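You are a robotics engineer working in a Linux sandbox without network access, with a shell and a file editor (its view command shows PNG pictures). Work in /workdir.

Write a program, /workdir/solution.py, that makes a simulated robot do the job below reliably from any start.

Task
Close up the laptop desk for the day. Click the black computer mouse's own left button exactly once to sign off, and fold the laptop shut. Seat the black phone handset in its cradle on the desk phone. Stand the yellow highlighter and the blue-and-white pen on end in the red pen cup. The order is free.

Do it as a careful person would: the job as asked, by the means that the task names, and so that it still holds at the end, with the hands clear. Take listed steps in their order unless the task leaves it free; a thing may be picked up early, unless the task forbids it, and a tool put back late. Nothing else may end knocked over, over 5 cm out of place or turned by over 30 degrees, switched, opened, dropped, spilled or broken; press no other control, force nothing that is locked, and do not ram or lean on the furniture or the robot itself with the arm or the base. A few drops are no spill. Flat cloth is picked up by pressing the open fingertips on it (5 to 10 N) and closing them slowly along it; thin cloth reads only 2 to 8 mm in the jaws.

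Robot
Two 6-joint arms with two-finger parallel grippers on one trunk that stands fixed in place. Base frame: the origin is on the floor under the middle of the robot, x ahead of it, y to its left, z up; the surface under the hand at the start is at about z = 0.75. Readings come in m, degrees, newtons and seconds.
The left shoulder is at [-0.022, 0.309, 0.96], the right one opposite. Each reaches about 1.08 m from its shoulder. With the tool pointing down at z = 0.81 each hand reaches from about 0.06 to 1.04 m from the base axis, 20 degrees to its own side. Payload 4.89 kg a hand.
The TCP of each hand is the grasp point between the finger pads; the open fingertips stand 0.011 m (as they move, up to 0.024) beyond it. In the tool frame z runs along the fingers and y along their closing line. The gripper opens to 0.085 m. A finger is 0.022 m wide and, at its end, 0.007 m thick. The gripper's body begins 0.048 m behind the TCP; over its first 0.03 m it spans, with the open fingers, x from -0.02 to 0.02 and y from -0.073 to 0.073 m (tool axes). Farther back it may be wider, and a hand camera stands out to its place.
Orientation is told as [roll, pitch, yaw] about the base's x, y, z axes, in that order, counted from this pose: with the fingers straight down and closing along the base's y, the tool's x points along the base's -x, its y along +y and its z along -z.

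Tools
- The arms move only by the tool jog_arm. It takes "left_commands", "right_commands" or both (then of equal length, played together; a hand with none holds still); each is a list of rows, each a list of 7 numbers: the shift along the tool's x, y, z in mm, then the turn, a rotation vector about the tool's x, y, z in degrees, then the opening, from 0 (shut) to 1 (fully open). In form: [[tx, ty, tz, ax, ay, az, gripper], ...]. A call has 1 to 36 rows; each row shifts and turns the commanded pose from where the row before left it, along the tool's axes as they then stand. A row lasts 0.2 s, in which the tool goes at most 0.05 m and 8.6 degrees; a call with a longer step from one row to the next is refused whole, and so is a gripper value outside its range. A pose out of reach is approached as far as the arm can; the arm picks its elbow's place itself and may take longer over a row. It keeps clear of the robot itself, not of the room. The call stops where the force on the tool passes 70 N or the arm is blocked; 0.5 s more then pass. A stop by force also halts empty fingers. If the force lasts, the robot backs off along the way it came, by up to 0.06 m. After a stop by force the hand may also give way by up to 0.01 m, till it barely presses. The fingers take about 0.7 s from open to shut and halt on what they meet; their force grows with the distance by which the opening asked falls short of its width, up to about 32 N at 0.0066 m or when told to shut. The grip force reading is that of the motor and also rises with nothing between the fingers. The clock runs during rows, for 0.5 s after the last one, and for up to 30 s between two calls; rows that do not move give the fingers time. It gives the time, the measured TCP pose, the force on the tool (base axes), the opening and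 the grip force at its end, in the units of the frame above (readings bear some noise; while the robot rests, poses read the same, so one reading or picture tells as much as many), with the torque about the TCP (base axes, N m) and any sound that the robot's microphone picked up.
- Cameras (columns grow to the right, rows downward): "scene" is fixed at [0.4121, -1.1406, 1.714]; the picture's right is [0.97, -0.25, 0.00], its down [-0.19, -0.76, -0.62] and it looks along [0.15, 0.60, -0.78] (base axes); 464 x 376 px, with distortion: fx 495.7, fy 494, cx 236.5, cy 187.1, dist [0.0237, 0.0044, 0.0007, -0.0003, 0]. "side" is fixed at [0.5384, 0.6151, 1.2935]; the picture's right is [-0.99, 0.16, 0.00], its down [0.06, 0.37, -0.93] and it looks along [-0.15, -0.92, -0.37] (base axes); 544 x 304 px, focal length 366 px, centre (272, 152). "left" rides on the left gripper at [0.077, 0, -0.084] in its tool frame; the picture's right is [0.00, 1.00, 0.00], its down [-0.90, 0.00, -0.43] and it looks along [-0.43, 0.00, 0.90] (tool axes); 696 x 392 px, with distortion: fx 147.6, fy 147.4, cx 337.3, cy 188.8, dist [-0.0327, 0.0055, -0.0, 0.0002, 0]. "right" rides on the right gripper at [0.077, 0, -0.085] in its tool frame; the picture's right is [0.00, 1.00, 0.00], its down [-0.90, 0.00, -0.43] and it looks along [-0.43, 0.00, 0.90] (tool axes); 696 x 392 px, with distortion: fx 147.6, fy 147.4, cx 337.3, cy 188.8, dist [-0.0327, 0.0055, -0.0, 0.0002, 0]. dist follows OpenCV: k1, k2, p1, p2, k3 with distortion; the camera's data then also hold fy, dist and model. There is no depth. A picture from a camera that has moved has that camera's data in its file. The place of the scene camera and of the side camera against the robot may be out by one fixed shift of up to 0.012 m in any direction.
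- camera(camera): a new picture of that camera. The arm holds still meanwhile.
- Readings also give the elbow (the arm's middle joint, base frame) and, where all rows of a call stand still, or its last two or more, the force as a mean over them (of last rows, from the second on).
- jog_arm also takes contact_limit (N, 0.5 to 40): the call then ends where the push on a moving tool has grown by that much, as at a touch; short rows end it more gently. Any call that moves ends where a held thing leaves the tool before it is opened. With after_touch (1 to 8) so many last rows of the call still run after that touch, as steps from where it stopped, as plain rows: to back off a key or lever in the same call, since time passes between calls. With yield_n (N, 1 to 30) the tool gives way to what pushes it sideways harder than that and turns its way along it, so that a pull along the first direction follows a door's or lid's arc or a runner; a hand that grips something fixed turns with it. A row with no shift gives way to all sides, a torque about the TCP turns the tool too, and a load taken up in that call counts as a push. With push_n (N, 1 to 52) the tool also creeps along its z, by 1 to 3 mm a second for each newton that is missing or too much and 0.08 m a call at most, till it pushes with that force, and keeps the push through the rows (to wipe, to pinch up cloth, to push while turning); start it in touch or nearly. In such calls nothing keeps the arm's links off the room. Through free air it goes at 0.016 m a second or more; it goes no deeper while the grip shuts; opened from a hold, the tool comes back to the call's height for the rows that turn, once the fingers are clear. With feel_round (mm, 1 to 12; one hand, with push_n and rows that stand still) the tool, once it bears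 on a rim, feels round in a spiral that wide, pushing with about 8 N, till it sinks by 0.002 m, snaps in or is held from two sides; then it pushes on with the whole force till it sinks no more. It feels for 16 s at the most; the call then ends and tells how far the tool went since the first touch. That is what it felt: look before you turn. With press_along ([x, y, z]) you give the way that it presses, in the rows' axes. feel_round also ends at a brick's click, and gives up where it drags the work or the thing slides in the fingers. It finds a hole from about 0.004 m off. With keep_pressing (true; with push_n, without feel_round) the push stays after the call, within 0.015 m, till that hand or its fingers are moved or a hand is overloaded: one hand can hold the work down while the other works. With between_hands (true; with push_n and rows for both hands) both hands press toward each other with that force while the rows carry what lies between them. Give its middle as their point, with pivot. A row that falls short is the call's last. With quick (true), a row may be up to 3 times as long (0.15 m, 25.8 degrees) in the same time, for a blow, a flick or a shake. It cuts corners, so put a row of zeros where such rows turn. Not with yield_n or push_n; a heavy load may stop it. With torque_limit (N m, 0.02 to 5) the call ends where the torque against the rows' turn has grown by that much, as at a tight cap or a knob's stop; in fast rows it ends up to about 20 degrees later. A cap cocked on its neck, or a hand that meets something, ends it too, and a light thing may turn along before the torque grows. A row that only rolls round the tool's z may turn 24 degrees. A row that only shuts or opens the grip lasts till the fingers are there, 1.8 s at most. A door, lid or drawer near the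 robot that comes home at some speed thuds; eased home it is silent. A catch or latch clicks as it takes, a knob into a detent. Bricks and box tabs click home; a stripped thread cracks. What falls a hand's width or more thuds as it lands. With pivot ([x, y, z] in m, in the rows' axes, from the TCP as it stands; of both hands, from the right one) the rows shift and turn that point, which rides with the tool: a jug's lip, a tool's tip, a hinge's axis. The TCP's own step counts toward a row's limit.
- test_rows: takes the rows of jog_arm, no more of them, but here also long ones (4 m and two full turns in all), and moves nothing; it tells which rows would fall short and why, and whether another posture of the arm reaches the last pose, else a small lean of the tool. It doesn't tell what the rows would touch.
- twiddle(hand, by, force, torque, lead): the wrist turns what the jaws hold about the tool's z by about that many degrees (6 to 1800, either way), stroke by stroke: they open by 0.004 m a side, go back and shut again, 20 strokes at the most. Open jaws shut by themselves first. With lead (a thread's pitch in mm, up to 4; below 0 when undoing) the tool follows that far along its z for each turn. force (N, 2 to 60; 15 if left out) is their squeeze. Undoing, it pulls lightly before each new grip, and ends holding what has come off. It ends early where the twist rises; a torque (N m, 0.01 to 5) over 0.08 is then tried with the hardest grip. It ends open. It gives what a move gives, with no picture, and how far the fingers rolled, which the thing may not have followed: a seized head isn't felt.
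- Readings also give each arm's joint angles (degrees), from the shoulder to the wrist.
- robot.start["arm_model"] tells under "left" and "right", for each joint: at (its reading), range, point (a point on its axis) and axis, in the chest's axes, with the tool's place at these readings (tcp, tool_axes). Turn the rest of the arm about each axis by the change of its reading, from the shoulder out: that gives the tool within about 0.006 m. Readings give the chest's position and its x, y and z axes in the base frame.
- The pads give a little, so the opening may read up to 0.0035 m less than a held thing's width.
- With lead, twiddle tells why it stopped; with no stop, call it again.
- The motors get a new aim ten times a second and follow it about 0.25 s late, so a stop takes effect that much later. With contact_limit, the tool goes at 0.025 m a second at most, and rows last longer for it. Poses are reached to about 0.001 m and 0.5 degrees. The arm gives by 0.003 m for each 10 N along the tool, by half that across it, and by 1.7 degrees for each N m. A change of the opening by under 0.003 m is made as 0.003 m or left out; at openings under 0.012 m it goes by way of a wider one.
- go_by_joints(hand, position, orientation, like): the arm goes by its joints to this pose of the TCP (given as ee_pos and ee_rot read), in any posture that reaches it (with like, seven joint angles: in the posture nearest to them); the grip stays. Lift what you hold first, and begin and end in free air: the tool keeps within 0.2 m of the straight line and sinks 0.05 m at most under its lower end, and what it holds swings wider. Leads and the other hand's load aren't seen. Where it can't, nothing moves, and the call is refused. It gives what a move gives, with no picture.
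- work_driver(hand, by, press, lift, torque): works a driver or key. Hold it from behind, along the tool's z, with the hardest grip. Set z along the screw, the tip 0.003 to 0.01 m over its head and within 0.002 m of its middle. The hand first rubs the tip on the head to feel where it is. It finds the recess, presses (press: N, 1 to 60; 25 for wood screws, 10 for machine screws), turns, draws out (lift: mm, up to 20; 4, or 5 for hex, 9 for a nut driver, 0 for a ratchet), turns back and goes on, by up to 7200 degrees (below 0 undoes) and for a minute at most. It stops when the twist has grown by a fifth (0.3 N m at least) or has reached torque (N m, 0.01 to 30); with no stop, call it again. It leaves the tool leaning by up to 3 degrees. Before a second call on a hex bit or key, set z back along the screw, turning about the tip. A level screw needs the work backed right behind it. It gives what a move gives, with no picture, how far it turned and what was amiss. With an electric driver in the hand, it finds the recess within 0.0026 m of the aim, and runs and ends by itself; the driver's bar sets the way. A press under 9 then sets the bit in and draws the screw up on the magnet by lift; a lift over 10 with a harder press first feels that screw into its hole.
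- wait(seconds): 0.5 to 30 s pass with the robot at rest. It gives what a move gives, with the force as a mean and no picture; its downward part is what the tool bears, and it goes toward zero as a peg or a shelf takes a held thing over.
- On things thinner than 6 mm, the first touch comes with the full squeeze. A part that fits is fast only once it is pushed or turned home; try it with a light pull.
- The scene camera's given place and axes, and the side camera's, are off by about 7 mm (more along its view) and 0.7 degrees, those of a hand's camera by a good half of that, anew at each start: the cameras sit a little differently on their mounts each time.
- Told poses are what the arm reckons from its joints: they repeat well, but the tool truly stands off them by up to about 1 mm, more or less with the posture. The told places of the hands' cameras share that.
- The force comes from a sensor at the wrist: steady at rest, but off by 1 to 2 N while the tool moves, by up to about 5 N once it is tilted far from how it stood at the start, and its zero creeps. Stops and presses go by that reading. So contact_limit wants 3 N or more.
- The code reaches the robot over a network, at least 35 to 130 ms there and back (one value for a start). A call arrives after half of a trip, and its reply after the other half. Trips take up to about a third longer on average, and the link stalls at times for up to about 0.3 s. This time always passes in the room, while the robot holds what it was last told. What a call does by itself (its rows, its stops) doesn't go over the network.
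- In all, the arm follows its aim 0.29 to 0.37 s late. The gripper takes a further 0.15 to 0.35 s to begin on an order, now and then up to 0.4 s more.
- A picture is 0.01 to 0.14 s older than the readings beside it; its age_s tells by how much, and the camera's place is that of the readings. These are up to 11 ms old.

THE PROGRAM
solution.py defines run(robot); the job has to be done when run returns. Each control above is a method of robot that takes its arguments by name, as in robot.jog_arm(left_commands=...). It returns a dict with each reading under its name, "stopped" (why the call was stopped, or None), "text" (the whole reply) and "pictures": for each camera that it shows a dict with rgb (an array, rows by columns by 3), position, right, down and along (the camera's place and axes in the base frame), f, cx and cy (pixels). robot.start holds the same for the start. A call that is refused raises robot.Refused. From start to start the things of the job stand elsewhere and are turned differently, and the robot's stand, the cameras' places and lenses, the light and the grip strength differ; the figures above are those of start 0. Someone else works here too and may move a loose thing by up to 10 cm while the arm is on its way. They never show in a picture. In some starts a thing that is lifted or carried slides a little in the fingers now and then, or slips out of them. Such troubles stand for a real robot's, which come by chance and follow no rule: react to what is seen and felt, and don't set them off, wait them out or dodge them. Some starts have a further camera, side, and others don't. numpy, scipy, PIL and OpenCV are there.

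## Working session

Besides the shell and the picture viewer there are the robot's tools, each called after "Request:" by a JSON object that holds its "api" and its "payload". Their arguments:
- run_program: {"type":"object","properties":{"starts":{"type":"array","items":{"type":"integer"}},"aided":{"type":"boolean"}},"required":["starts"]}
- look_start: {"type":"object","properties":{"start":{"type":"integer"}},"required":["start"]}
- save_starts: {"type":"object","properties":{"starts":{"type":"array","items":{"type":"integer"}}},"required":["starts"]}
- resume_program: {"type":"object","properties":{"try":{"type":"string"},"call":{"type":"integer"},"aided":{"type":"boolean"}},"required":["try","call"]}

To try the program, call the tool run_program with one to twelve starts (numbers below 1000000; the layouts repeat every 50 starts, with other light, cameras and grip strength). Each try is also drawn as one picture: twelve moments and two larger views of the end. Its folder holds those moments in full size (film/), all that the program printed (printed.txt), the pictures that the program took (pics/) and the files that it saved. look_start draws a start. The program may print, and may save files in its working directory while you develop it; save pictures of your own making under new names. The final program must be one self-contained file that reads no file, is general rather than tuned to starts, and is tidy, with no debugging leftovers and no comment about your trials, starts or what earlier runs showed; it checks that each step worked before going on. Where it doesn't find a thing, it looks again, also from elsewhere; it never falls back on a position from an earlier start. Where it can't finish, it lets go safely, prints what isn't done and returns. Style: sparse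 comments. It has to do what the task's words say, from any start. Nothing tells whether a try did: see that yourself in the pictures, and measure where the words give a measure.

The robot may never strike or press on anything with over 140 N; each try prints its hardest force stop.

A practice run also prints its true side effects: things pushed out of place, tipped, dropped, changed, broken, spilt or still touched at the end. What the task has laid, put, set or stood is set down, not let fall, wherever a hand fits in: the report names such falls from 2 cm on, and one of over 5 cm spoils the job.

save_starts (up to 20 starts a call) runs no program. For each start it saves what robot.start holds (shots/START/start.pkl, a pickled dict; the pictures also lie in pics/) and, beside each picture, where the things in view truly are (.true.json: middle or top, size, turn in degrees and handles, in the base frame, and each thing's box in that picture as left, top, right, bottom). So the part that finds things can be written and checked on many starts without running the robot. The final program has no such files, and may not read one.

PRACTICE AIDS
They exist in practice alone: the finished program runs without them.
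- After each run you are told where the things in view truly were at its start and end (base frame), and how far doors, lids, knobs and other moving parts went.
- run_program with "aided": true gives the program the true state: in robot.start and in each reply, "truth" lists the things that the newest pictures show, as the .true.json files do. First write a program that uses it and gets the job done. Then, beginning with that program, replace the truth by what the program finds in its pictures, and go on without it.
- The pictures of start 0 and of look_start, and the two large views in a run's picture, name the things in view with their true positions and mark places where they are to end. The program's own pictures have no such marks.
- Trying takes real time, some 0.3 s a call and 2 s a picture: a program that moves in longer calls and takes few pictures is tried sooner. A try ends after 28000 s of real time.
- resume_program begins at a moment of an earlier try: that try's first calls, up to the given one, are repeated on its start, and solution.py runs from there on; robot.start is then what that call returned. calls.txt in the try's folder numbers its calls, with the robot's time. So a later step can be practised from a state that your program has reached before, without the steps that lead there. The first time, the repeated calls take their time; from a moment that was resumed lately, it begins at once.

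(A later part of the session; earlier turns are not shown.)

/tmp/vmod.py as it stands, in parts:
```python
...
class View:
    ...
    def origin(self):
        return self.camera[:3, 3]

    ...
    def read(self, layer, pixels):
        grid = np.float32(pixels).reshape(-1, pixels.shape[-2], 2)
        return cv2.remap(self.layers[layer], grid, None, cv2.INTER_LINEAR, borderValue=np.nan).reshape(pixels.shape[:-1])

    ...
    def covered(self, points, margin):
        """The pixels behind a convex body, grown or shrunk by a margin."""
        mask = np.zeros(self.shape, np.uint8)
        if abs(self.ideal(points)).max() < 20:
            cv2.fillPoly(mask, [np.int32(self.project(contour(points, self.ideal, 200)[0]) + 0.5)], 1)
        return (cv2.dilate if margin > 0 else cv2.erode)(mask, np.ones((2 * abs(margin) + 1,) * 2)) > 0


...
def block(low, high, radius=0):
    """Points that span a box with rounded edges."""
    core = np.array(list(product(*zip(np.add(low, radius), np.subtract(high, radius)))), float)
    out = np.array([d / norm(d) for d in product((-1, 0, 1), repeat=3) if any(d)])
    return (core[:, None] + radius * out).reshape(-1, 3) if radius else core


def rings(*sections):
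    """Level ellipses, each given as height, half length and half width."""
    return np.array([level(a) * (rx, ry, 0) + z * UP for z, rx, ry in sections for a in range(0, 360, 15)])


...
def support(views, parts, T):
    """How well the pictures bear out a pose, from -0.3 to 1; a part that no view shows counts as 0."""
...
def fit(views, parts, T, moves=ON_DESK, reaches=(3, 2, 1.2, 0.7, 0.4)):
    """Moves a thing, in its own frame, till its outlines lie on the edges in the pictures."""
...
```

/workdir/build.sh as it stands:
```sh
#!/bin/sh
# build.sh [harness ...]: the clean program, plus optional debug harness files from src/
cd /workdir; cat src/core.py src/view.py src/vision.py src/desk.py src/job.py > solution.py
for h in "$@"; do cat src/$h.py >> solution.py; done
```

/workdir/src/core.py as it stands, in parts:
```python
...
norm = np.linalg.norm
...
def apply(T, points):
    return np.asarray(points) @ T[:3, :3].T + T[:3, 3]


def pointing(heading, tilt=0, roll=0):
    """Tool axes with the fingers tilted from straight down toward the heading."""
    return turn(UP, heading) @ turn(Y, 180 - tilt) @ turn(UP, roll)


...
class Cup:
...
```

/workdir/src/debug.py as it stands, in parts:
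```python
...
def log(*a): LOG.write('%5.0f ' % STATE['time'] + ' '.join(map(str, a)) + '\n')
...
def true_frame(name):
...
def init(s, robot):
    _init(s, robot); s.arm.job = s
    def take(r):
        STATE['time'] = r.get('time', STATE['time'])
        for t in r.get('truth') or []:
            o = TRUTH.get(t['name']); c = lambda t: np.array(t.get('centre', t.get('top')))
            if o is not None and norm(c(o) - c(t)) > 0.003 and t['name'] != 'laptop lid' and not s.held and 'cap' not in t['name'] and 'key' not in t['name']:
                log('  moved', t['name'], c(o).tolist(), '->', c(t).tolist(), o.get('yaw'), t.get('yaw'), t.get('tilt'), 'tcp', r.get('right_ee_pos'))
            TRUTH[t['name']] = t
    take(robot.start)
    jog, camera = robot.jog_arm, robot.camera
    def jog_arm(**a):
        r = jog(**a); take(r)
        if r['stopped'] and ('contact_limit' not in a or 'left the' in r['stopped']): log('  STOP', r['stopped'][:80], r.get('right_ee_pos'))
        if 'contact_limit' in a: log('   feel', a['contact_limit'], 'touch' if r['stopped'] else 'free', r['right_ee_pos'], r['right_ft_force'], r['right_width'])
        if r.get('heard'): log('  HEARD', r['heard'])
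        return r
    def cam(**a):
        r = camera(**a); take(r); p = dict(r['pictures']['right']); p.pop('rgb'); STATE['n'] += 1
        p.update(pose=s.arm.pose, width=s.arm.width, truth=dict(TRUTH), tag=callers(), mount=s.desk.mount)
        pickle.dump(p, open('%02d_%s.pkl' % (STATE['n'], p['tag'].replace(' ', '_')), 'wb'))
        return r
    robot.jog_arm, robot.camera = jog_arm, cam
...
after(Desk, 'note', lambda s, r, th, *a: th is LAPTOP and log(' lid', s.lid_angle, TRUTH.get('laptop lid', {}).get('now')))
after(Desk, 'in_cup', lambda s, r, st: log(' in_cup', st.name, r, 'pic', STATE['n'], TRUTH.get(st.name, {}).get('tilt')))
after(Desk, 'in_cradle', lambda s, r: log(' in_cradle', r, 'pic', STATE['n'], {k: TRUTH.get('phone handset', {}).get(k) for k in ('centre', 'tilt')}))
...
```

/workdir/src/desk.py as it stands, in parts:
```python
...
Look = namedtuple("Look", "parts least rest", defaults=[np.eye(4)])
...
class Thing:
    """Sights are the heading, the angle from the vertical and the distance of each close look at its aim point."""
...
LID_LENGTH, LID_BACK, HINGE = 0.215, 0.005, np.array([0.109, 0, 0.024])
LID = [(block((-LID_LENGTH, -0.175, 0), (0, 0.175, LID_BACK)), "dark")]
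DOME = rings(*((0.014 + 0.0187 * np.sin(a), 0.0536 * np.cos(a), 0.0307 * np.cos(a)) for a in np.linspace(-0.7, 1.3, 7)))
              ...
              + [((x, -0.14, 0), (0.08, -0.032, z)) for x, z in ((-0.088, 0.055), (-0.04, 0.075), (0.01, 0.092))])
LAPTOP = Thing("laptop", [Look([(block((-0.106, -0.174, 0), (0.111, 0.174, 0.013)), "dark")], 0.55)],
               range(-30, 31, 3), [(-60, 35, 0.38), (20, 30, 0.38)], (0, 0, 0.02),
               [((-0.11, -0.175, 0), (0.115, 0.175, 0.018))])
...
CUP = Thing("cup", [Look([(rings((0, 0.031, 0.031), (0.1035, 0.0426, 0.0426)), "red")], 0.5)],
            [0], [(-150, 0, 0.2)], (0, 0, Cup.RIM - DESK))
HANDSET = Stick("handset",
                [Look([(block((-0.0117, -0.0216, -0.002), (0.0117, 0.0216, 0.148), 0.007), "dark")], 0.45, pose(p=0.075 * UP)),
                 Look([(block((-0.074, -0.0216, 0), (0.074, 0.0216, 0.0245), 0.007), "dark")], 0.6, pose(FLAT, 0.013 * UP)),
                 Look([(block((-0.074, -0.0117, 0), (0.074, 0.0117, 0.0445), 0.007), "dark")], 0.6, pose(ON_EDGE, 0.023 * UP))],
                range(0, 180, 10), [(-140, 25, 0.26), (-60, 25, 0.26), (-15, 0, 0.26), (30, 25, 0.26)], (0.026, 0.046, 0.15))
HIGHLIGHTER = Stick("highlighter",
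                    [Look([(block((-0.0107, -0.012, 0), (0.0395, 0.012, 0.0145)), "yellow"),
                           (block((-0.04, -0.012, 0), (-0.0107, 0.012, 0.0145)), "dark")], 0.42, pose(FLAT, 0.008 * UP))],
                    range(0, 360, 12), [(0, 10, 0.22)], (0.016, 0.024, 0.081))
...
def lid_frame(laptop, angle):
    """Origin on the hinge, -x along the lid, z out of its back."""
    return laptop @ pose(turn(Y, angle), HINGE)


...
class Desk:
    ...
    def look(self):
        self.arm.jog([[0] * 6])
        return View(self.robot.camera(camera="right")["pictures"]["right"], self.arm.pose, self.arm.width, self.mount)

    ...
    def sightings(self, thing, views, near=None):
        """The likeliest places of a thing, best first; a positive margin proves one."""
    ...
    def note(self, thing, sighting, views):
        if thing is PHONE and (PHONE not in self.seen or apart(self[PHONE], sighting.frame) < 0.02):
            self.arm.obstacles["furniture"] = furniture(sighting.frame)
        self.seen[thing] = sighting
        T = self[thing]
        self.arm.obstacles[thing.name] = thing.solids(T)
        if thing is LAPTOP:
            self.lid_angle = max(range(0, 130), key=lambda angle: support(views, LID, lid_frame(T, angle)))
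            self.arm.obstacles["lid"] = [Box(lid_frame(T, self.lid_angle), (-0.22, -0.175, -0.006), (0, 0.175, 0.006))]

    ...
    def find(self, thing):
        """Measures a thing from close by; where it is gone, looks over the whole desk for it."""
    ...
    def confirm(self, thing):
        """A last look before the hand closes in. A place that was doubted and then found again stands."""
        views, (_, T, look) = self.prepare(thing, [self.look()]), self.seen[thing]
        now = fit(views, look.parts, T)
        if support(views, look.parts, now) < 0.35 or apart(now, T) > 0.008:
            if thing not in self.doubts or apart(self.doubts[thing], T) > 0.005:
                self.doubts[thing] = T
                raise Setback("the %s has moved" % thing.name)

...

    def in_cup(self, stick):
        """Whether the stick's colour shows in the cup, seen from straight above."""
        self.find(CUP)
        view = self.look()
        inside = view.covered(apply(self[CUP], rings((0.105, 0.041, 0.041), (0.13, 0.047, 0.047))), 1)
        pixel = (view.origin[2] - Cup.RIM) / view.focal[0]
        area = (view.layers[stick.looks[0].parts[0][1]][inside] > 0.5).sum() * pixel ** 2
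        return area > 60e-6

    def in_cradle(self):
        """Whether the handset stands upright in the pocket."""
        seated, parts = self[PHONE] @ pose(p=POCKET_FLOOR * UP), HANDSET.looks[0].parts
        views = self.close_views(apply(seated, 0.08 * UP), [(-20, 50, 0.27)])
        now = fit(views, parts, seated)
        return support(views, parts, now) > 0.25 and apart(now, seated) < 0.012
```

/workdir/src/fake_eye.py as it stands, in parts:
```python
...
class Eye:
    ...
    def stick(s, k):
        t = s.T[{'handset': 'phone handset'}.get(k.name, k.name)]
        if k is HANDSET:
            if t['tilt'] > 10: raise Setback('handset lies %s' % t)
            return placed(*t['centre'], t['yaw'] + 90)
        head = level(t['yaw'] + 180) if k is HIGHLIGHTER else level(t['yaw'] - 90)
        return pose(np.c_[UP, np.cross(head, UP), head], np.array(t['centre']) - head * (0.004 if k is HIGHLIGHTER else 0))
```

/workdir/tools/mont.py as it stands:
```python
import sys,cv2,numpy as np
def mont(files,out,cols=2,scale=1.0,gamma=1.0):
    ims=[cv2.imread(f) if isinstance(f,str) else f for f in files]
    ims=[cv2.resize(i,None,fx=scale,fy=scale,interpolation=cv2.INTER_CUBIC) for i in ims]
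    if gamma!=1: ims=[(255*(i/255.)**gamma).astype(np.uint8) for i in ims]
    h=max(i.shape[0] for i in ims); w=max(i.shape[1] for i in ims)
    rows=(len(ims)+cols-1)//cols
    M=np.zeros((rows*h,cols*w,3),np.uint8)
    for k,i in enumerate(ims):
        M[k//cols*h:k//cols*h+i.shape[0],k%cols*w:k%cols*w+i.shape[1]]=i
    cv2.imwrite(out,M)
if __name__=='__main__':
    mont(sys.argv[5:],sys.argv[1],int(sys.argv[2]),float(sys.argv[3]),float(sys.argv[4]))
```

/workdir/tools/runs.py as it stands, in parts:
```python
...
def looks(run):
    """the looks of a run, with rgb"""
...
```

```bash
cd /workdir && sed -n 55,75p runs/010_start4/calls.txt | cut -c1-260; cut -c1-190 runs/010_start4/log.txt | sed -n 76,150p
```

```text
55 101.8 s camera
56 106.5 s jog_arm
57 107.5 s jog_arm
58 107.6 s camera
59 110.7 s jog_arm
60 111.7 s jog_arm
61 111.8 s camera
62 121.4 s jog_arm
63 122.4 s jog_arm
64 122.6 s camera
65 125.7 s jog_arm
66 126.7 s jog_arm
67 126.8 s camera
68 129.3 s jog_arm
69 130.3 s jog_arm
70 130.4 s camera
71 132.9 s jog_arm
72 133.9 s jog_arm
73 134.1 s camera
74 139.9 s jog_arm
75 140.9 s jog_arm
  504 >>> Setback: the handset does not go into the pocket
  512    feel 4 free [0.5604, -0.4714, 0.9068] [-0.6, -0.4, -1.3] 0.0461
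  517    feel 3 touch [0.5602, -0.4716, 0.887] [-0.5, 0.4, 0.4] 0.0461
  526  in_cradle False pic 51 {'centre': [0.561, -0.471, 0.825], 'tilt': 0}
  532  see phone pic 53 2 views look 0 margin 0.29/-0.26 [-0.9 -0.8  0. ]
  548  see handset pic 57 4 views look 0 margin 0.32/-0.15 [ 0.7  0.  -0.1]
  559    feel 5 free [0.5606, -0.4718, 0.8871] [-0.4, 0.2, 0.5] 0.0699
  562  picked handset width 0.0461 end 1 axis tilt 0 [-0.1 -0.6  0.4]
  567    feel 4 touch [0.828, -0.7741, 0.9599] [-0.2, 0.2, -0.5] 0.0461
  576    feel 4 free [0.8457, -0.7979, 0.9288] [-1.0, 0.0, -1.8] 0.0461
  578    feel 4 free [0.8459, -0.7979, 0.9268] [-1.0, -0.1, 1.0] 0.0461
  580   moved phone handset [0.843, -0.802, 0.838] -> [0.84, -0.804, 0.837] -140.0 -140.0 0 tcp [0.8458, -0.7979, 0.9263]
  585  in_cradle True pic 59 {'centre': [0.84, -0.804, 0.837], 'tilt': 0}
  604  see mouse pic 62 3 views look 0 margin 0.43/0.22 [ 0.  -0.5  0. ]
  615    feel 4 free [0.4176, -0.5128, 0.8164] [-0.1, 0.4, 0.7] 0.0
  618    feel 4 free [0.4175, -0.5127, 0.8365] [-0.7, 0.0, -1.3] 0.0
  618   HEARD click
  628  see laptop pic 65 2 views look 0 margin 0.15/-0.30 [-1.9 -0.9  0. ]
  628  lid 75 75.0
  633 >>> Setback: the laptop has moved
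  641  see laptop pic 68 2 views look 0 margin 0.23/-0.30 [-2.2 -1.3  0. ]
  641  lid 75 75.0
  647    feel 8 free [0.8797, -0.5115, 1.0013] [-2.2, 2.2, 1.0] 0.0
  655    feel 40 free [0.7157, -0.5109, 0.909] [3.0, 1.6, 9.5] 0.0
  660    feel 40 free [0.6817, -0.511, 0.8074] [-4.1, 2.2, 11.2] 0.0
  663    feel 7 touch [0.6821, -0.5109, 0.8024] [-2.7, 2.3, 1.6] 0.0
  673  see laptop pic 71 2 views look 0 margin 0.20/-0.22 [-0.5 -2.2  0.1]
  673  lid 0 -0.0
  679  see cup pic 72 1 views look 0 margin 0.47/-0.77 [ 0.1 -1.8 -0.1]
  680  in_cup highlighter False pic 73 90
  686  see highlighter pic 74 1 views look 0 margin 0.49/-0.38 [-0.6 -0.3  0.9]
  696    feel 5 free [0.4006, -0.3196, 0.7779] [0.6, -1.3, -2.6] 0.0484
  700    feel 3 touch [0.4008, -0.3196, 0.7701] [1.2, -1.5, -1.1] 0.0484
  704  picked highlighter width 0.0241 end 1 axis tilt 30 [-0.5 -0.3 -0.6]
  709  see cup pic 76 1 views look 0 margin 0.29/-0.50 [ 0.  -0.4 -0.4]
  716    feel 3 free [0.3478, -0.2312, 0.857] [-0.9, 0.6, 0.0] 0.0241
  720    feel 3 free [0.3474, -0.2308, 0.8402] [-0.1, 0.4, 0.5] 0.0241
  722   moved highlighter [0.351, -0.236, 0.8] -> [0.349, -0.233, 0.799] -60.0 -60.0 175 tcp [0.3474, -0.2308, 0.8402]
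  724   moved highlighter [0.349, -0.233, 0.799] -> [0.347, -0.229, 0.799] -60.0 -60.0 180 tcp [0.3452, -0.2254, 0.9092]
  729  see cup pic 77 1 views look 0 margin 0.47/-0.75 [-0.1 -2.2 -0.1]
  730  in_cup highlighter True pic 78 180
  732  see cup pic 79 1 views look 0 margin 0.47/-0.77 [-0.1 -1.9 -0.1]
  734  in_cup pen False pic 80 90
  740  see pen pic 81 1 views look 0 margin 0.32/-0.12 [-0.9 -0.2  0.3]
  751    feel 5 free [0.3595, 0.0425, 0.7822] [-0.2, 0.0, 1.3] 0.0331
  755    feel 3 touch [0.3597, 0.0423, 0.7746] [-0.2, 0.3, 1.8] 0.0331
  759  picked pen width 0.0104 end 1 axis tilt 50 [-0.4 -0.5 -0.1]
  764  see cup pic 83 1 views look 0 margin 0.35/-0.50 [ 0.4 -1.8 -0.3]
  770    feel 3 free [0.338, -0.2046, 0.9045] [-0.7, 0.3, -1.3] 0.0104
  774    feel 3 free [0.3376, -0.2037, 0.8897] [-0.6, -1.3, -0.9] 0.0104
  775   moved pen [0.335, -0.195, 0.833] -> [0.336, -0.193, 0.824] -165.0 -172.0 10 tcp [0.3377, -0.2038, 0.8896]
  786  see cup pic 84 1 views look 0 margin 0.40/-0.77 [-0.1 -2.3 -0.5]
  787  in_cup pen True pic 85 10
  787 >>> All done.
```

View /workdir/runs/010_start4/film.png

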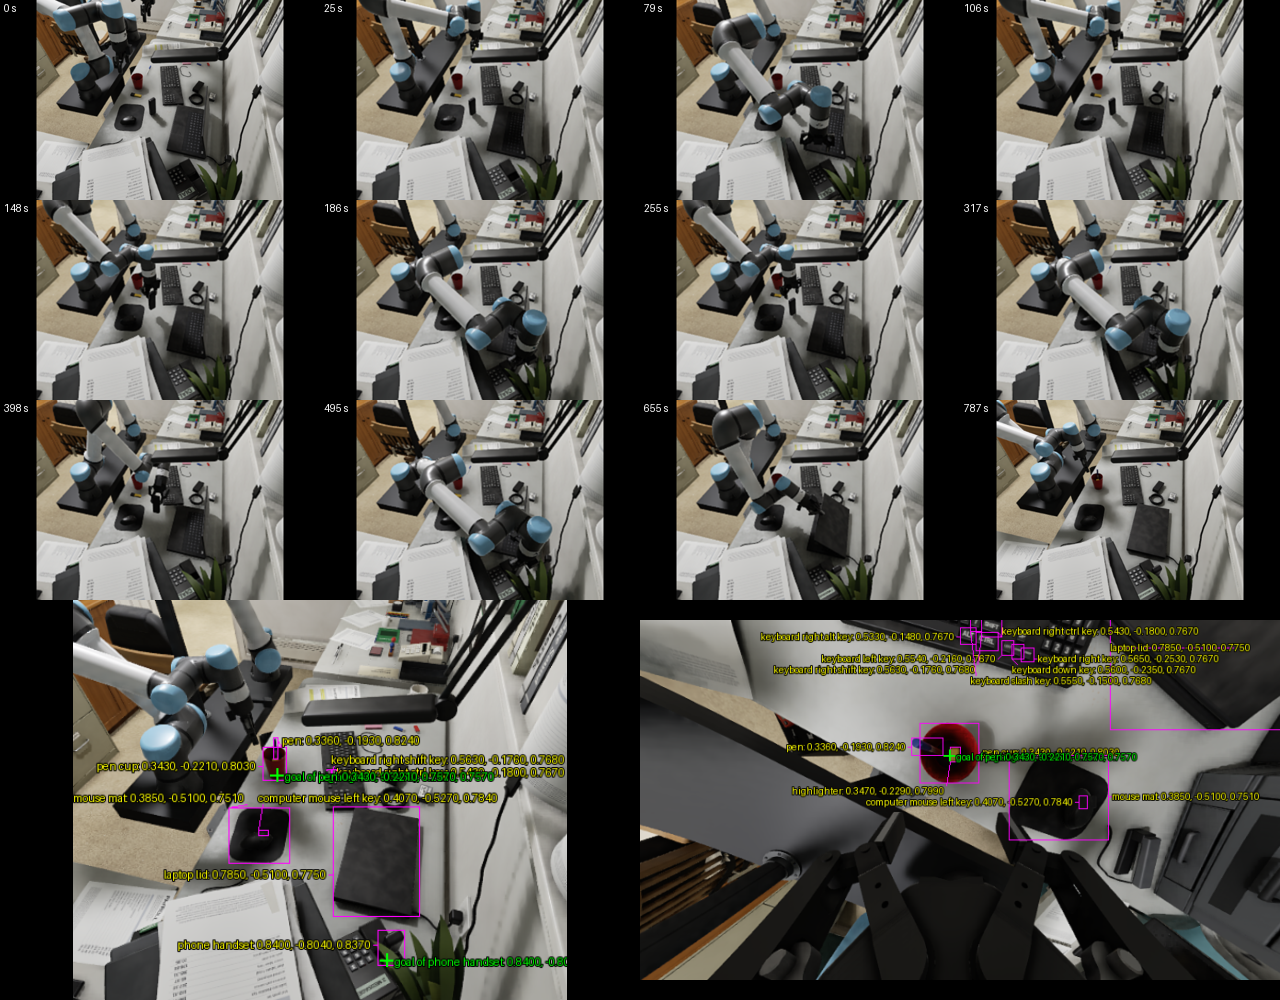

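```bash
cd /workdir && ls runs/010_start0/*.pkl | head -32 | xargs -n1 basename | tr '\n' ' '; P=runs/010_start0/pics; L=($(ls $P/*_right.png)); python3 tools/mont.py v/m.png 2 1.0 0.6 ${L[8]} ${L[9]} ${L[15]} ${L[25]} ${L[29]} ${L[30]} ${L[105]} ${L[113]}
```

```text
01_tour.pkl 02_tour.pkl 03_tour.pkl 04_tour.pkl 05_tour.pkl 06_tour.pkl 07_tour.pkl 08_phone.pkl 09_phone.pkl 100_laptop.pkl 101_laptop.pkl 102_laptop.pkl 103_laptop.pkl 104_cup_in_cup_highlighter.pkl 105_in_cup_highlighter.pkl 106_cup_in_cup_pen.pkl 107_in_cup_pen.pkl 108_pen.pkl 109_confirm_pen.pkl 10_handset.pkl 110_glimpse.pkl 111_glimpse.pkl 112_cup_in_cup_pen.pkl 113_in_cup_pen.pkl 11_handset.pkl 12_handset.pkl 13_handset.pkl 14_confirm_handset.pkl 15_in_cradle.pkl 16_mouse.pkl 17_mouse.pkl 18_mouse.pkl 
```

View /workdir/v/m.png

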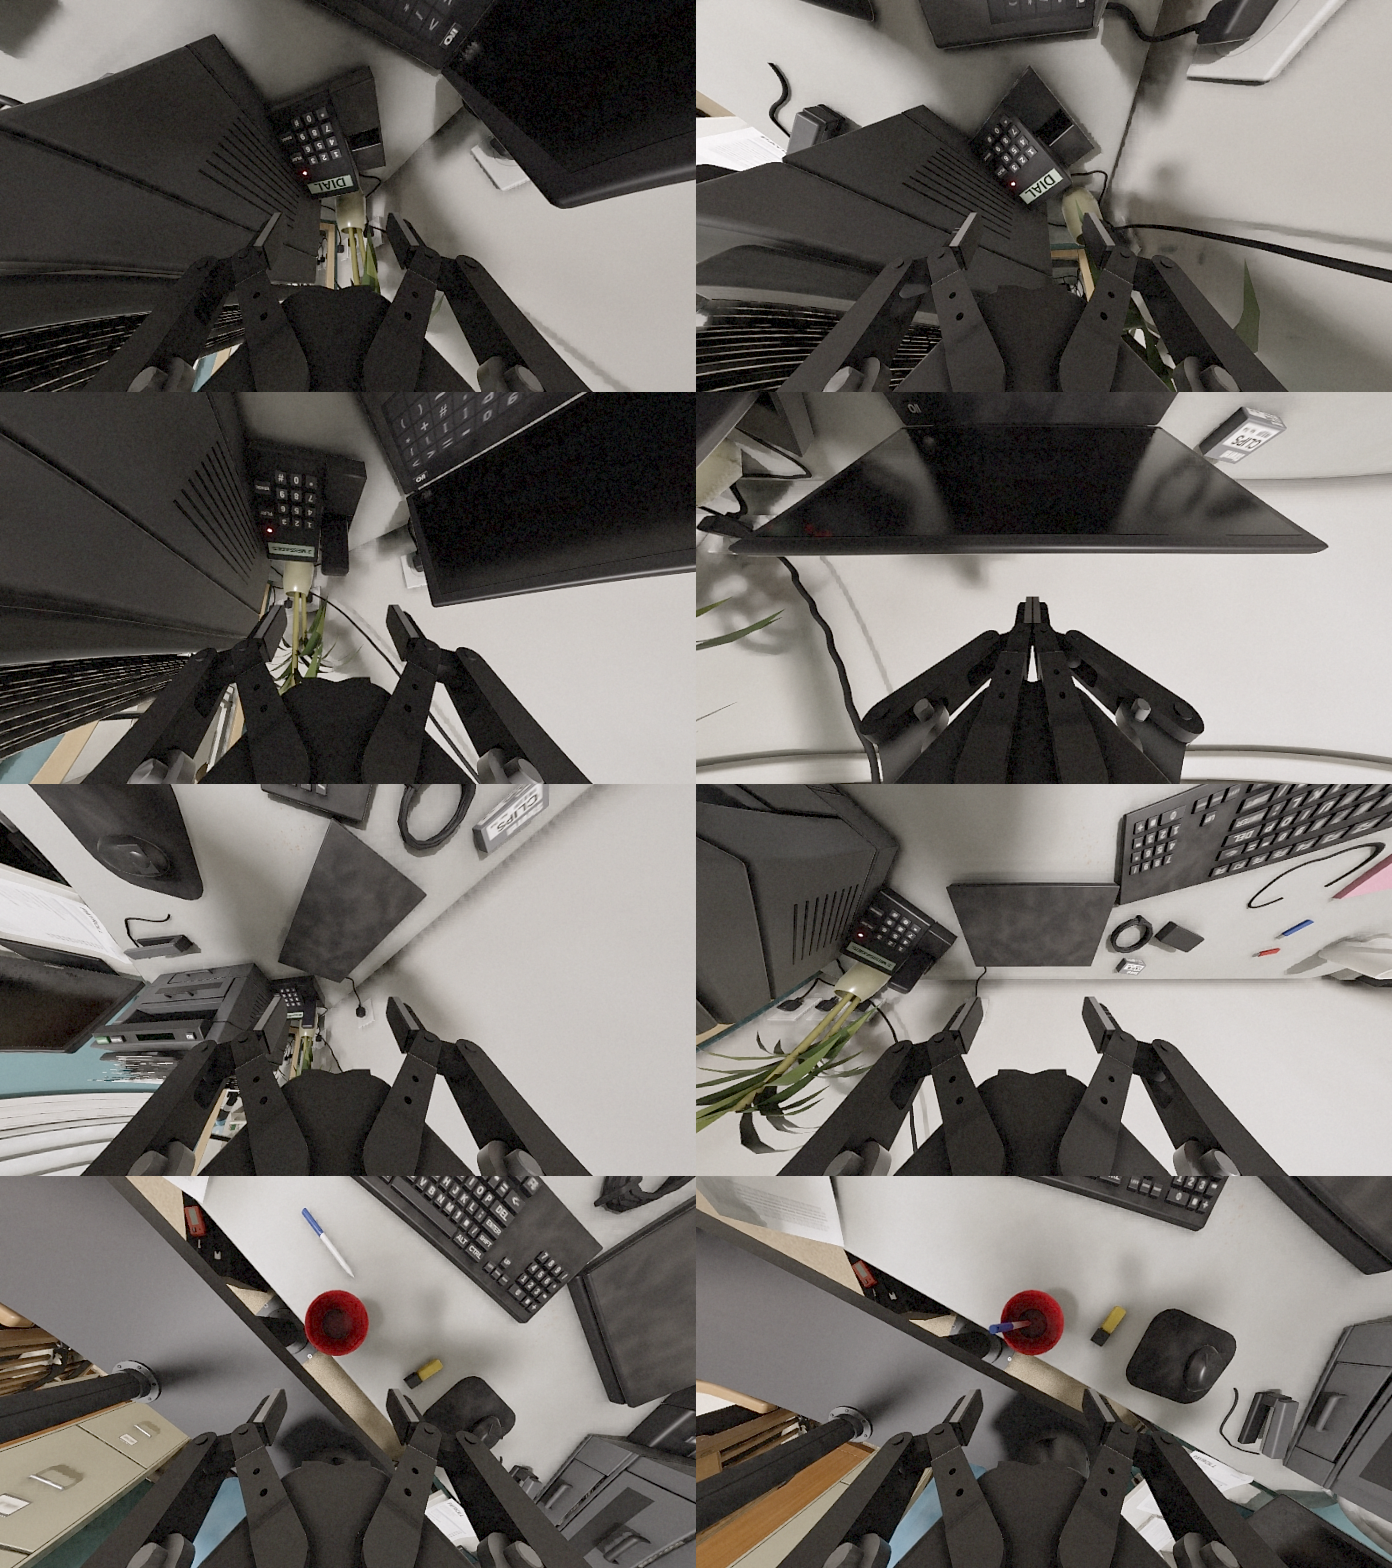

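```bash
cd /workdir && python3 - <<'E'
s=open('src/desk.py').read()
s=s.replace('''LAPTOP = Thing("laptop", [Look([(block((-0.106, -0.174, 0), (0.111, 0.174, 0.013)), "dark")], 0.55)],
''','''LAPTOP = Thing("laptop", [Look([(block((-0.106, -0.174, 0), (0.111, 0.174, top)), "dark")], 0.5) for top in (0.013, 0.028)],
''')
s=s.replace('''        now = fit(views, look.parts, T)
        if support(views, look.parts, now) < 0.35''','''        parts = [(apply(lid_frame(np.eye(4), self.lid_angle), LID), "dark")] if thing is LAPTOP else look.parts
        now = fit(views, parts, T)
        if support(views, parts, now) < 0.35''')
s=s.replace('''LID = [(block((-LID_LENGTH, -0.175, 0), (0, 0.175, LID_BACK)), "dark")]''','''LID = block((-LID_LENGTH, -0.175, 0), (0, 0.175, LID_BACK))''')
s=s.replace('''support(views, LID, lid_frame(T, angle)))''','''support(views, [(LID, "dark")], lid_frame(T, angle)))''')
i=s.index('    def in_cup('); j=s.index('    def in_cradle(')
s=s[:i]+'''    def in_cup(self, stick):
        """Whether the stick's colour shows in the cup from straight above, and it does not lie beside it."""
        cup, view = self.find(CUP), self.look()
        colour = stick.looks[0].parts[0][1]
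        mouth = rings((0.105, 0.039, 0.039), (max(0.105, 2 * stick.half[2]), *[0.039 if stick is HIGHLIGHTER else 0.055] * 2))
        spots = view.layers[colour][view.covered(apply(cup, mouth), 0)] > 0.5
        area = spots.sum() * ((view.origin[2] - Cup.RIM) / view.focal[0]) ** 2
        self.area = area
        return area > 40e-6 and self.sightings(stick, [view], cup)[0].margin < 0

'''+s[j:]
open('src/desk.py','w').write(s)
d=open('src/debug.py').read()
d=d.replace("""log(' in_cup', st.name, r, 'pic',""","""log(' in_cup', st.name, r, 'area %.0f' % (s.area * 1e6), 'pic',""")
d=d.replace("""'touch' if r['stopped'] else 'free', r['right_ee_pos'], r['right_ft_force'], r['right_width'])""","""('touch' if 'changed by as much' in r['stopped'] else r['stopped'][:90]) if r['stopped'] else 'free', r['right_ee_pos'], r['right_ft_force'], r['right_width'], held(r))
        elif s.held is HANDSET and len(s.arm.load): log('     carry', r['right_ee_pos'], held(r))""")
d=d.replace("""    take(robot.start)
""","""    def held(r):
        t = TRUTH.get({'handset': 'phone handset'}.get(s.held.name, s.held.name)) if s.held else None
        if not t: return ''
        R = Rotation.from_euler('xyz', r['right_ee_rot'], degrees=True).as_matrix() @ pointing(0)
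        out = 'in hand %s tilt %s' % ((np.subtract(t['centre'], r['right_ee_pos']) @ R) * 1000, t['tilt'])
        P = true_frame('phone')
        if s.held is HANDSET and P is not None and norm(np.subtract(t['centre'], P[:3, 3])[:2]) < .08:
            out += ' | uvz %s yaw %s q %s' % (apply(np.linalg.inv(P), t['centre']) * 1000 - (0, 0, 87), (t['yaw'] + 140 + 90) % 180 - 90, r['right_joint angles'][3])
        return out
    take(robot.start)
""")
open('src/debug.py','w').write(d)
E
./build.sh debug && python3 -c "import solution"; grep -v '^ *[0-9]*  see' runs/010_start6/log.txt | head -24 | cut -c1-170;  grep -v '^ *[0-9]*  see' runs/010_start8/log.txt | head -24 | cut -c1-170
```

```text
   31  lid 75 75.0
   87    feel 5 free [0.6399, -0.5773, 0.8865] [0.2, 0.3, 0.4] 0.0704
   91  picked handset width 0.046 end 1 axis tilt 4 [-0.2 -0.3 -0.2]
   97    feel 4 touch [0.8263, -0.8225, 0.9331] [-0.3, -0.2, 2.0] 0.046
  105    feel 4 free [0.8442, -0.8467, 0.9044] [-0.4, -0.3, 0.0] 0.046
  107    feel 4 free [0.8443, -0.8468, 0.9017] [-0.5, -0.7, -0.3] 0.046
  109   moved phone handset [0.842, -0.851, 0.84] -> [0.838, -0.854, 0.837] -140.0 -140.0 1 tcp [0.8443, -0.8467, 0.9017]
  115  in_cradle True pic 15 {'centre': [0.837, -0.855, 0.837], 'tilt': 0}
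  142 >>> Setback: the mouse has moved
  173    feel 4 free [0.4179, -0.5615, 0.8163] [-0.3, 0.7, 0.4] 0.0
  176    feel 4 free [0.4178, -0.5617, 0.837] [0.3, 0.0, -0.9] 0.0
  176   HEARD click
  186  lid 76 75.0
  190 >>> Setback: the laptop has moved
  198  lid 75 75.0
  204    feel 8 free [0.8797, -0.558, 1.0012] [-0.4, -0.3, 1.5] 0.0
  213    feel 40 free [0.7166, -0.5583, 0.9093] [8.6, 0.1, 9.0] 0.0
  218    feel 40 free [0.6827, -0.5585, 0.8083] [3.4, 0.2, 11.6] 0.0
  220    feel 7 touch [0.6826, -0.5585, 0.8031] [0.2, -0.6, 3.0] 0.0
  277 >>> Setback: the laptop is not in sight
  338 >>> Setback: the laptop is not in sight
  397 >>> Setback: the laptop is not in sight
  466 >>> Setback: the laptop is not in sight
  540 >>> Setback: the laptop is not in sight
   29  lid 75 75.0
   84    feel 5 free [0.6457, -0.5676, 0.887] [-0.2, 0.2, 0.2] 0.0706
   88  picked handset width 0.0461 end 1 axis tilt 16 [-0.6 -0.   0.5]
   94    feel 4 touch [0.8798, -0.818, 0.934] [-0.1, 0.8, 1.2] 0.0461
  104    feel 4 free [0.8979, -0.8427, 0.904] [-0.6, 0.4, 0.0] 0.0461
  106    feel 4 free [0.8973, -0.8424, 0.9011] [-1.3, -0.1, 0.0] 0.0461
  108   moved phone handset [0.894, -0.848, 0.839] -> [0.891, -0.851, 0.838] 41.0 40.0 3 tcp [0.898, -0.8423, 0.901]
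  109   moved phone handset [0.891, -0.851, 0.838] -> [0.887, -0.854, 0.837] 40.0 39.0 0 tcp [0.8845, -0.8273, 0.9459]
  112  in_cradle True pic 15 {'centre': [0.887, -0.854, 0.837], 'tilt': 0}
  141    feel 4 free [0.4692, -0.5615, 0.8171] [0.2, 0.1, 0.3] 0.0
  147    feel 4 free [0.4688, -0.5614, 0.8367] [0.0, 0.1, -0.1] 0.0
  147   HEARD click
  156  lid 75 75.0
  161 >>> Setback: the laptop has moved
  168  lid 75 75.0
  174    feel 8 free [0.9305, -0.5592, 1.0007] [-0.8, 0.9, 1.8] 0.0
  182    feel 40 free [0.7669, -0.5595, 0.9084] [7.6, 1.9, 8.9] 0.0
  188    feel 40 free [0.7337, -0.5596, 0.808] [2.4, 3.7, 11.4] 0.0
  190    feel 7 touch [0.7338, -0.5597, 0.8036] [0.1, 1.6, 3.8] 0.0
  206  lid 3 -0.0
  213  in_cup highlighter True pic 31 90
  217  in_cup pen False pic 33 90
  235    feel 5 free [0.4107, -0.0055, 0.7821] [-1.0, 0.7, 1.2] 0.0331
  238    feel 3 touch [0.411, -0.0044, 0.7756] [-0.7, 0.9, 1.6] 0.0331
```

Request:
{"api": "run_program", "payload": {"starts": [4,36,16], "aided": true}}

```text
start 4: the program ran to its end; ended at 672 s after 396 calls; force stops 0; side effects: pen cup tipped; pen cup was pushed out of place; picture: runs/011_start4/film.png
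truly, at the start (base frame, m): computer mouse left key middle [0.407, -0.527, 0.784], slid to -0.0 (shut 0.0, open 0.002); phone handset middle [0.526, -0.447, 0.825], turned -127.0 degrees; phone cradle top [0.839, -0.803, 0.762], turned -140.0 degrees; laptop lid middle [0.866, -0.51, 0.879], turned to 75.0 degrees (shut 0.0, open 125.0); highlighter middle [0.364, -0.319, 0.758], turned 178.0 degrees; pen cup middle [0.343, -0.221, 0.803], turned -95.0 degrees; pen middle [0.36, -0.01, 0.755], turned -180.0 degrees; computer mouse right key middle [0.418, -0.547, 0.784], slid to -0.0 (shut 0.0, open 0.002); computer mouse middle [0.39, -0.55, 0.771], turned -60.0 degrees; laser copier power key middle [0.556, -0.775, 0.988], slid to -0.0 (shut 0.0, open 0.003); mouse mat middle [0.385, -0.51, 0.751], turned -80.0 degrees; highlighter cap middle [0.333, -0.318, 0.758], turned 178.0 degrees; task lamp head middle [0.713, -0.625, 1.356], turned to -0.0 degrees (shut -30.0, open 40.0)
truly, at the end (base frame, m): computer mouse left key middle [0.407, -0.527, 0.784], slid to -0.0 (shut 0.0, open 0.002); phone handset middle [0.838, -0.805, 0.837], turned -141.0 degrees; phone cradle top [0.839, -0.803, 0.762], turned -140.0 degrees; laptop lid middle [0.785, -0.51, 0.775], turned to -0.0 degrees (shut 0.0, open 125.0); highlighter middle [0.362, -0.32, 0.758], turned -1.0 degrees; pen cup middle [0.387, -0.225, 0.787], turned -7.0 degrees; pen middle [0.36, -0.01, 0.755], turned -180.0 degrees; keyboard pad zero key middle [0.576, -0.289, 0.767], slid to -0.0 (shut 0.0, open 0.003); keyboard right key middle [0.565, -0.253, 0.767], slid to -0.0 (shut 0.0, open 0.003); keyboard down key middle [0.56, -0.235, 0.767], slid to -0.0 (shut 0.0, open 0.003); keyboard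 pad point key middle [0.585, -0.316, 0.767], slid to -0.0 (shut 0.0, open 0.003); keyboard left key middle [0.554, -0.216, 0.767], slid to -0.0 (shut 0.0, open 0.003); keyboard pad one key middle [0.593, -0.274, 0.768], slid to -0.0 (shut 0.0, open 0.003); keyboard pad plus key middle [0.59, -0.334, 0.767], slid to -0.0 (shut 0.0, open 0.003); keyboard pad two key middle [0.599, -0.292, 0.768], slid to -0.0 (shut 0.0, open 0.003); keyboard up key middle [0.579, -0.229, 0.768], slid to -0.0 (shut 0.0, open 0.003)
truly, parts that move: computer mouse left key slides from 0 (shut) to 2 (open) mm: -0 at the start, -0 to -0 on the way, -0 at the end; laptop lid turns from 0 (shut) to 125 (open) degrees: 75 at the start, -0 to 75 on the way, -0 at the end; computer mouse right key slides from 0 (shut) to 2 (open) mm: -0 at the start, -0 to -0 on the way, -0 at the end; laser copier power key slides from 0 (shut) to 3 (open) mm: -0 at the start, -0 to -0 on the way, -0 at the end; task lamp head turns from -30 (shut) to 40 (open) degrees: -0 at the start, -0 to -0 on the way, -0 at the end; desk stapler arm turns from 0 (shut) to 8 (open) degrees: -0 at the start, -0 to -0 on the way, -0 at the end; laser copier scan key slides from 0 (shut) to 3 (open) mm: -0 at the start, -0 to -0 on the way, -0 at the end; copier toner door turns from 0 (shut) to 90 (open) degrees: 0 at the start, 0 to 0 on the way, 0 at the end
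Setback: the cup has moved
Setback: the cup is not in sight
Setback: the cup is not in sight
Setback: the cup is not in sight
Setback: the cup is not in sight
Setback: the cup is not in sight
Setback: the cup is not in sight
Setback: the cup is not in sight
Setback: the cup is not in sight
Setback: the cup is not in sight
Setback: the cup is not in sight
Setback: the cup is not in sight
Not done: stand the highlighter in the cup, stand the pen in the cup

start 36: the program ran to its end; ended at 319 s after 169 calls; force stops 0; side effects: none; picture: runs/011_start36/film.png
truly, at the start (base frame, m): computer mouse left key middle [0.507, -0.577, 0.784], slid to -0.0 (shut 0.0, open 0.002); phone handset middle [0.649, -0.728, 0.825], turned 57.0 degrees; phone cradle top [0.939, -0.853, 0.762], turned -140.0 degrees; laptop lid middle [0.966, -0.56, 0.879], turned to 75.0 degrees (shut 0.0, open 125.0); highlighter middle [0.464, -0.369, 0.758], turned 178.0 degrees; pen cup middle [0.418, -0.294, 0.803], turned -174.0 degrees; pen middle [0.46, -0.06, 0.755], turned -180.0 degrees; computer mouse right key middle [0.518, -0.597, 0.784], slid to -0.0 (shut 0.0, open 0.002); keyboard ctrl key middle [0.576, -0.012, 0.767], slid to -0.0 (shut 0.0, open 0.003); keyboard alt key middle [0.586, -0.043, 0.767], slid to -0.0 (shut 0.0, open 0.003); keyboard shift key middle [0.597, -0.007, 0.768], slid to -0.0 (shut 0.0, open 0.003); keyboard z key middle [0.605, -0.037, 0.768], slid to -0.0 (shut 0.0, open 0.003); computer mouse middle [0.49, -0.6, 0.771], turned -60.0 degrees; keyboard caps key middle [0.615, 0.002, 0.769], slid to -0.0 (shut 0.0, open 0.003); keyboard x key middle [0.611, -0.055, 0.768], slid to -0.0 (shut 0.0, open 0.003); keyboard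 a key middle [0.623, -0.023, 0.769], slid to -0.0 (shut 0.0, open 0.003)
truly, at the end (base frame, m): computer mouse left key middle [0.507, -0.577, 0.784], slid to -0.0 (shut 0.0, open 0.002); phone handset middle [0.937, -0.855, 0.837], turned 40.0 degrees; phone cradle top [0.939, -0.853, 0.762], turned -140.0 degrees; laptop lid middle [0.885, -0.56, 0.775], turned to -0.0 degrees (shut 0.0, open 125.0); highlighter middle [0.426, -0.31, 0.799], turned -61.0 degrees; pen cup middle [0.418, -0.294, 0.803], turned -174.0 degrees; pen middle [0.404, -0.27, 0.823], turned -149.0 degrees; highlighter cap middle [0.422, -0.303, 0.77], turned -61.0 degrees; mouse mat middle [0.485, -0.56, 0.751], turned -80.0 degrees; keyboard right ctrl key middle [0.643, -0.23, 0.767], slid to -0.0 (shut 0.0, open 0.003); keyboard left key middle [0.654, -0.266, 0.767], slid to -0.0 (shut 0.0, open 0.003); keyboard right alt key middle [0.633, -0.198, 0.767], slid to -0.0 (shut 0.0, open 0.003); keyboard down key middle [0.66, -0.285, 0.767], slid to -0.0 (shut 0.0, open 0.003); keyboard right key middle [0.665, -0.303, 0.767], slid to -0.0 (shut 0.0, open 0.003); computer mouse middle [0.49, -0.6, 0.771], turned -60.0 degrees; computer mouse right key middle [0.518, -0.597, 0.784], slid to -0.0 (shut 0.0, open 0.002)
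truly, parts that move: computer mouse left key slides from 0 (shut) to 2 (open) mm: -0 at the start, -0 to -0 on the way, -0 at the end; laptop lid turns from 0 (shut) to 125 (open) degrees: 75 at the start, -0 to 75 on the way, -0 at the end; computer mouse right key slides from 0 (shut) to 2 (open) mm: -0 at the start, -0 to -0 on the way, -0 at the end; keyboard ctrl key slides from 0 (shut) to 3 (open) mm: -0 at the start, -0 to -0 on the way, -0 at the end; keyboard alt key slides from 0 (shut) to 3 (open) mm: -0 at the start, -0 to -0 on the way, -0 at the end; keyboard shift key slides from 0 (shut) to 3 (open) mm: -0 at the start, -0 to -0 on the way, -0 at the end; keyboard z key slides from 0 (shut) to 3 (open) mm: -0 at the start, -0 to -0 on the way, -0 at the end; keyboard caps key slides from 0 (shut) to 3 (open) mm: -0 at the start, -0 to -0 on the way, -0 at the end
Setback: it slipped out of the fingers
All done.

start 16: the program ran to its end; ended at 284 s after 155 calls; force stops 0; side effects: none; picture: runs/011_start16/film.png
truly, at the start (base frame, m): computer mouse left key middle [0.407, -0.527, 0.784], slid to -0.0 (shut 0.0, open 0.002); phone handset middle [0.62, -0.69, 0.825], turned 92.0 degrees; phone cradle top [0.839, -0.803, 0.762], turned -140.0 degrees; laptop lid middle [0.866, -0.51, 0.879], turned to 75.0 degrees (shut 0.0, open 125.0); highlighter middle [0.364, -0.319, 0.758], turned 178.0 degrees; pen cup middle [0.291, -0.217, 0.803], turned 149.0 degrees; pen middle [0.36, -0.01, 0.755], turned -180.0 degrees; laser copier power key middle [0.556, -0.775, 0.988], slid to -0.0 (shut 0.0, open 0.003); task lamp head middle [0.713, -0.625, 1.356], turned to -0.0 degrees (shut -30.0, open 40.0); computer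 mouse right key middle [0.418, -0.547, 0.784], slid to -0.0 (shut 0.0, open 0.002); laser copier scan key middle [0.388, -0.909, 0.988], slid to -0.0 (shut 0.0, open 0.003); keyboard c key middle [0.517, -0.023, 0.768], slid to -0.0 (shut 0.0, open 0.003); keyboard x key middle [0.511, -0.005, 0.768], slid to -0.0 (shut 0.0, open 0.003); keyboard v key middle [0.522, -0.041, 0.768], slid to -0.0 (shut 0.0, open 0.003); keyboard alt key middle [0.486, 0.007, 0.767], slid to -0.0 (shut 0.0, open 0.003); computer mouse middle [0.39, -0.55, 0.771], turned -60.0 degrees
truly, at the end (base frame, m): computer mouse left key middle [0.407, -0.528, 0.784], slid to -0.0 (shut 0.0, open 0.002); phone handset middle [0.838, -0.805, 0.837], turned -140.0 degrees; phone cradle top [0.839, -0.803, 0.762], turned -140.0 degrees; laptop lid middle [0.785, -0.51, 0.775], turned to -0.0 degrees (shut 0.0, open 125.0); highlighter middle [0.291, -0.234, 0.799], turned -89.0 degrees; pen cup middle [0.291, -0.217, 0.803], turned 149.0 degrees; pen middle [0.277, -0.193, 0.823], turned -153.0 degrees; highlighter cap middle [0.291, -0.225, 0.77], turned -89.0 degrees; mouse mat middle [0.385, -0.51, 0.751], turned -80.0 degrees; keyboard right alt key middle [0.533, -0.148, 0.767], slid to -0.0 (shut 0.0, open 0.003); keyboard right ctrl key middle [0.543, -0.18, 0.767], slid to -0.0 (shut 0.0, open 0.003); keyboard left key middle [0.554, -0.216, 0.767], slid to -0.0 (shut 0.0, open 0.003); keyboard down key middle [0.56, -0.235, 0.767], slid to -0.0 (shut 0.0, open 0.003); keyboard space key middle [0.51, -0.071, 0.767], slid to -0.0 (shut 0.0, open 0.003); keyboard right key middle [0.565, -0.253, 0.767], slid to -0.0 (shut 0.0, open 0.003); keyboard slash key middle [0.555, -0.15,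 0.768], slid to -0.0 (shut 0.0, open 0.003)
truly, parts that move: computer mouse left key slides from 0 (shut) to 2 (open) mm: -0 at the start, -0 to -0 on the way, -0 at the end; laptop lid turns from 0 (shut) to 125 (open) degrees: 75 at the start, -0 to 75 on the way, -0 at the end; laser copier power key slides from 0 (shut) to 3 (open) mm: -0 at the start, -0 to -0 on the way, -0 at the end; task lamp head turns from -30 (shut) to 40 (open) degrees: -0 at the start, -0 to -0 on the way, -0 at the end; computer mouse right key slides from 0 (shut) to 2 (open) mm: -0 at the start, -0 to -0 on the way, -0 at the end; laser copier scan key slides from 0 (shut) to 3 (open) mm: -0 at the start, -0 to -0 on the way, -0 at the end; keyboard c key slides from 0 (shut) to 3 (open) mm: -0 at the start, -0 to -0 on the way, -0 at the end; keyboard x key slides from 0 (shut) to 3 (open) mm: -0 at the start, -0 to -0 on the way, -0 at the end
All done.
```

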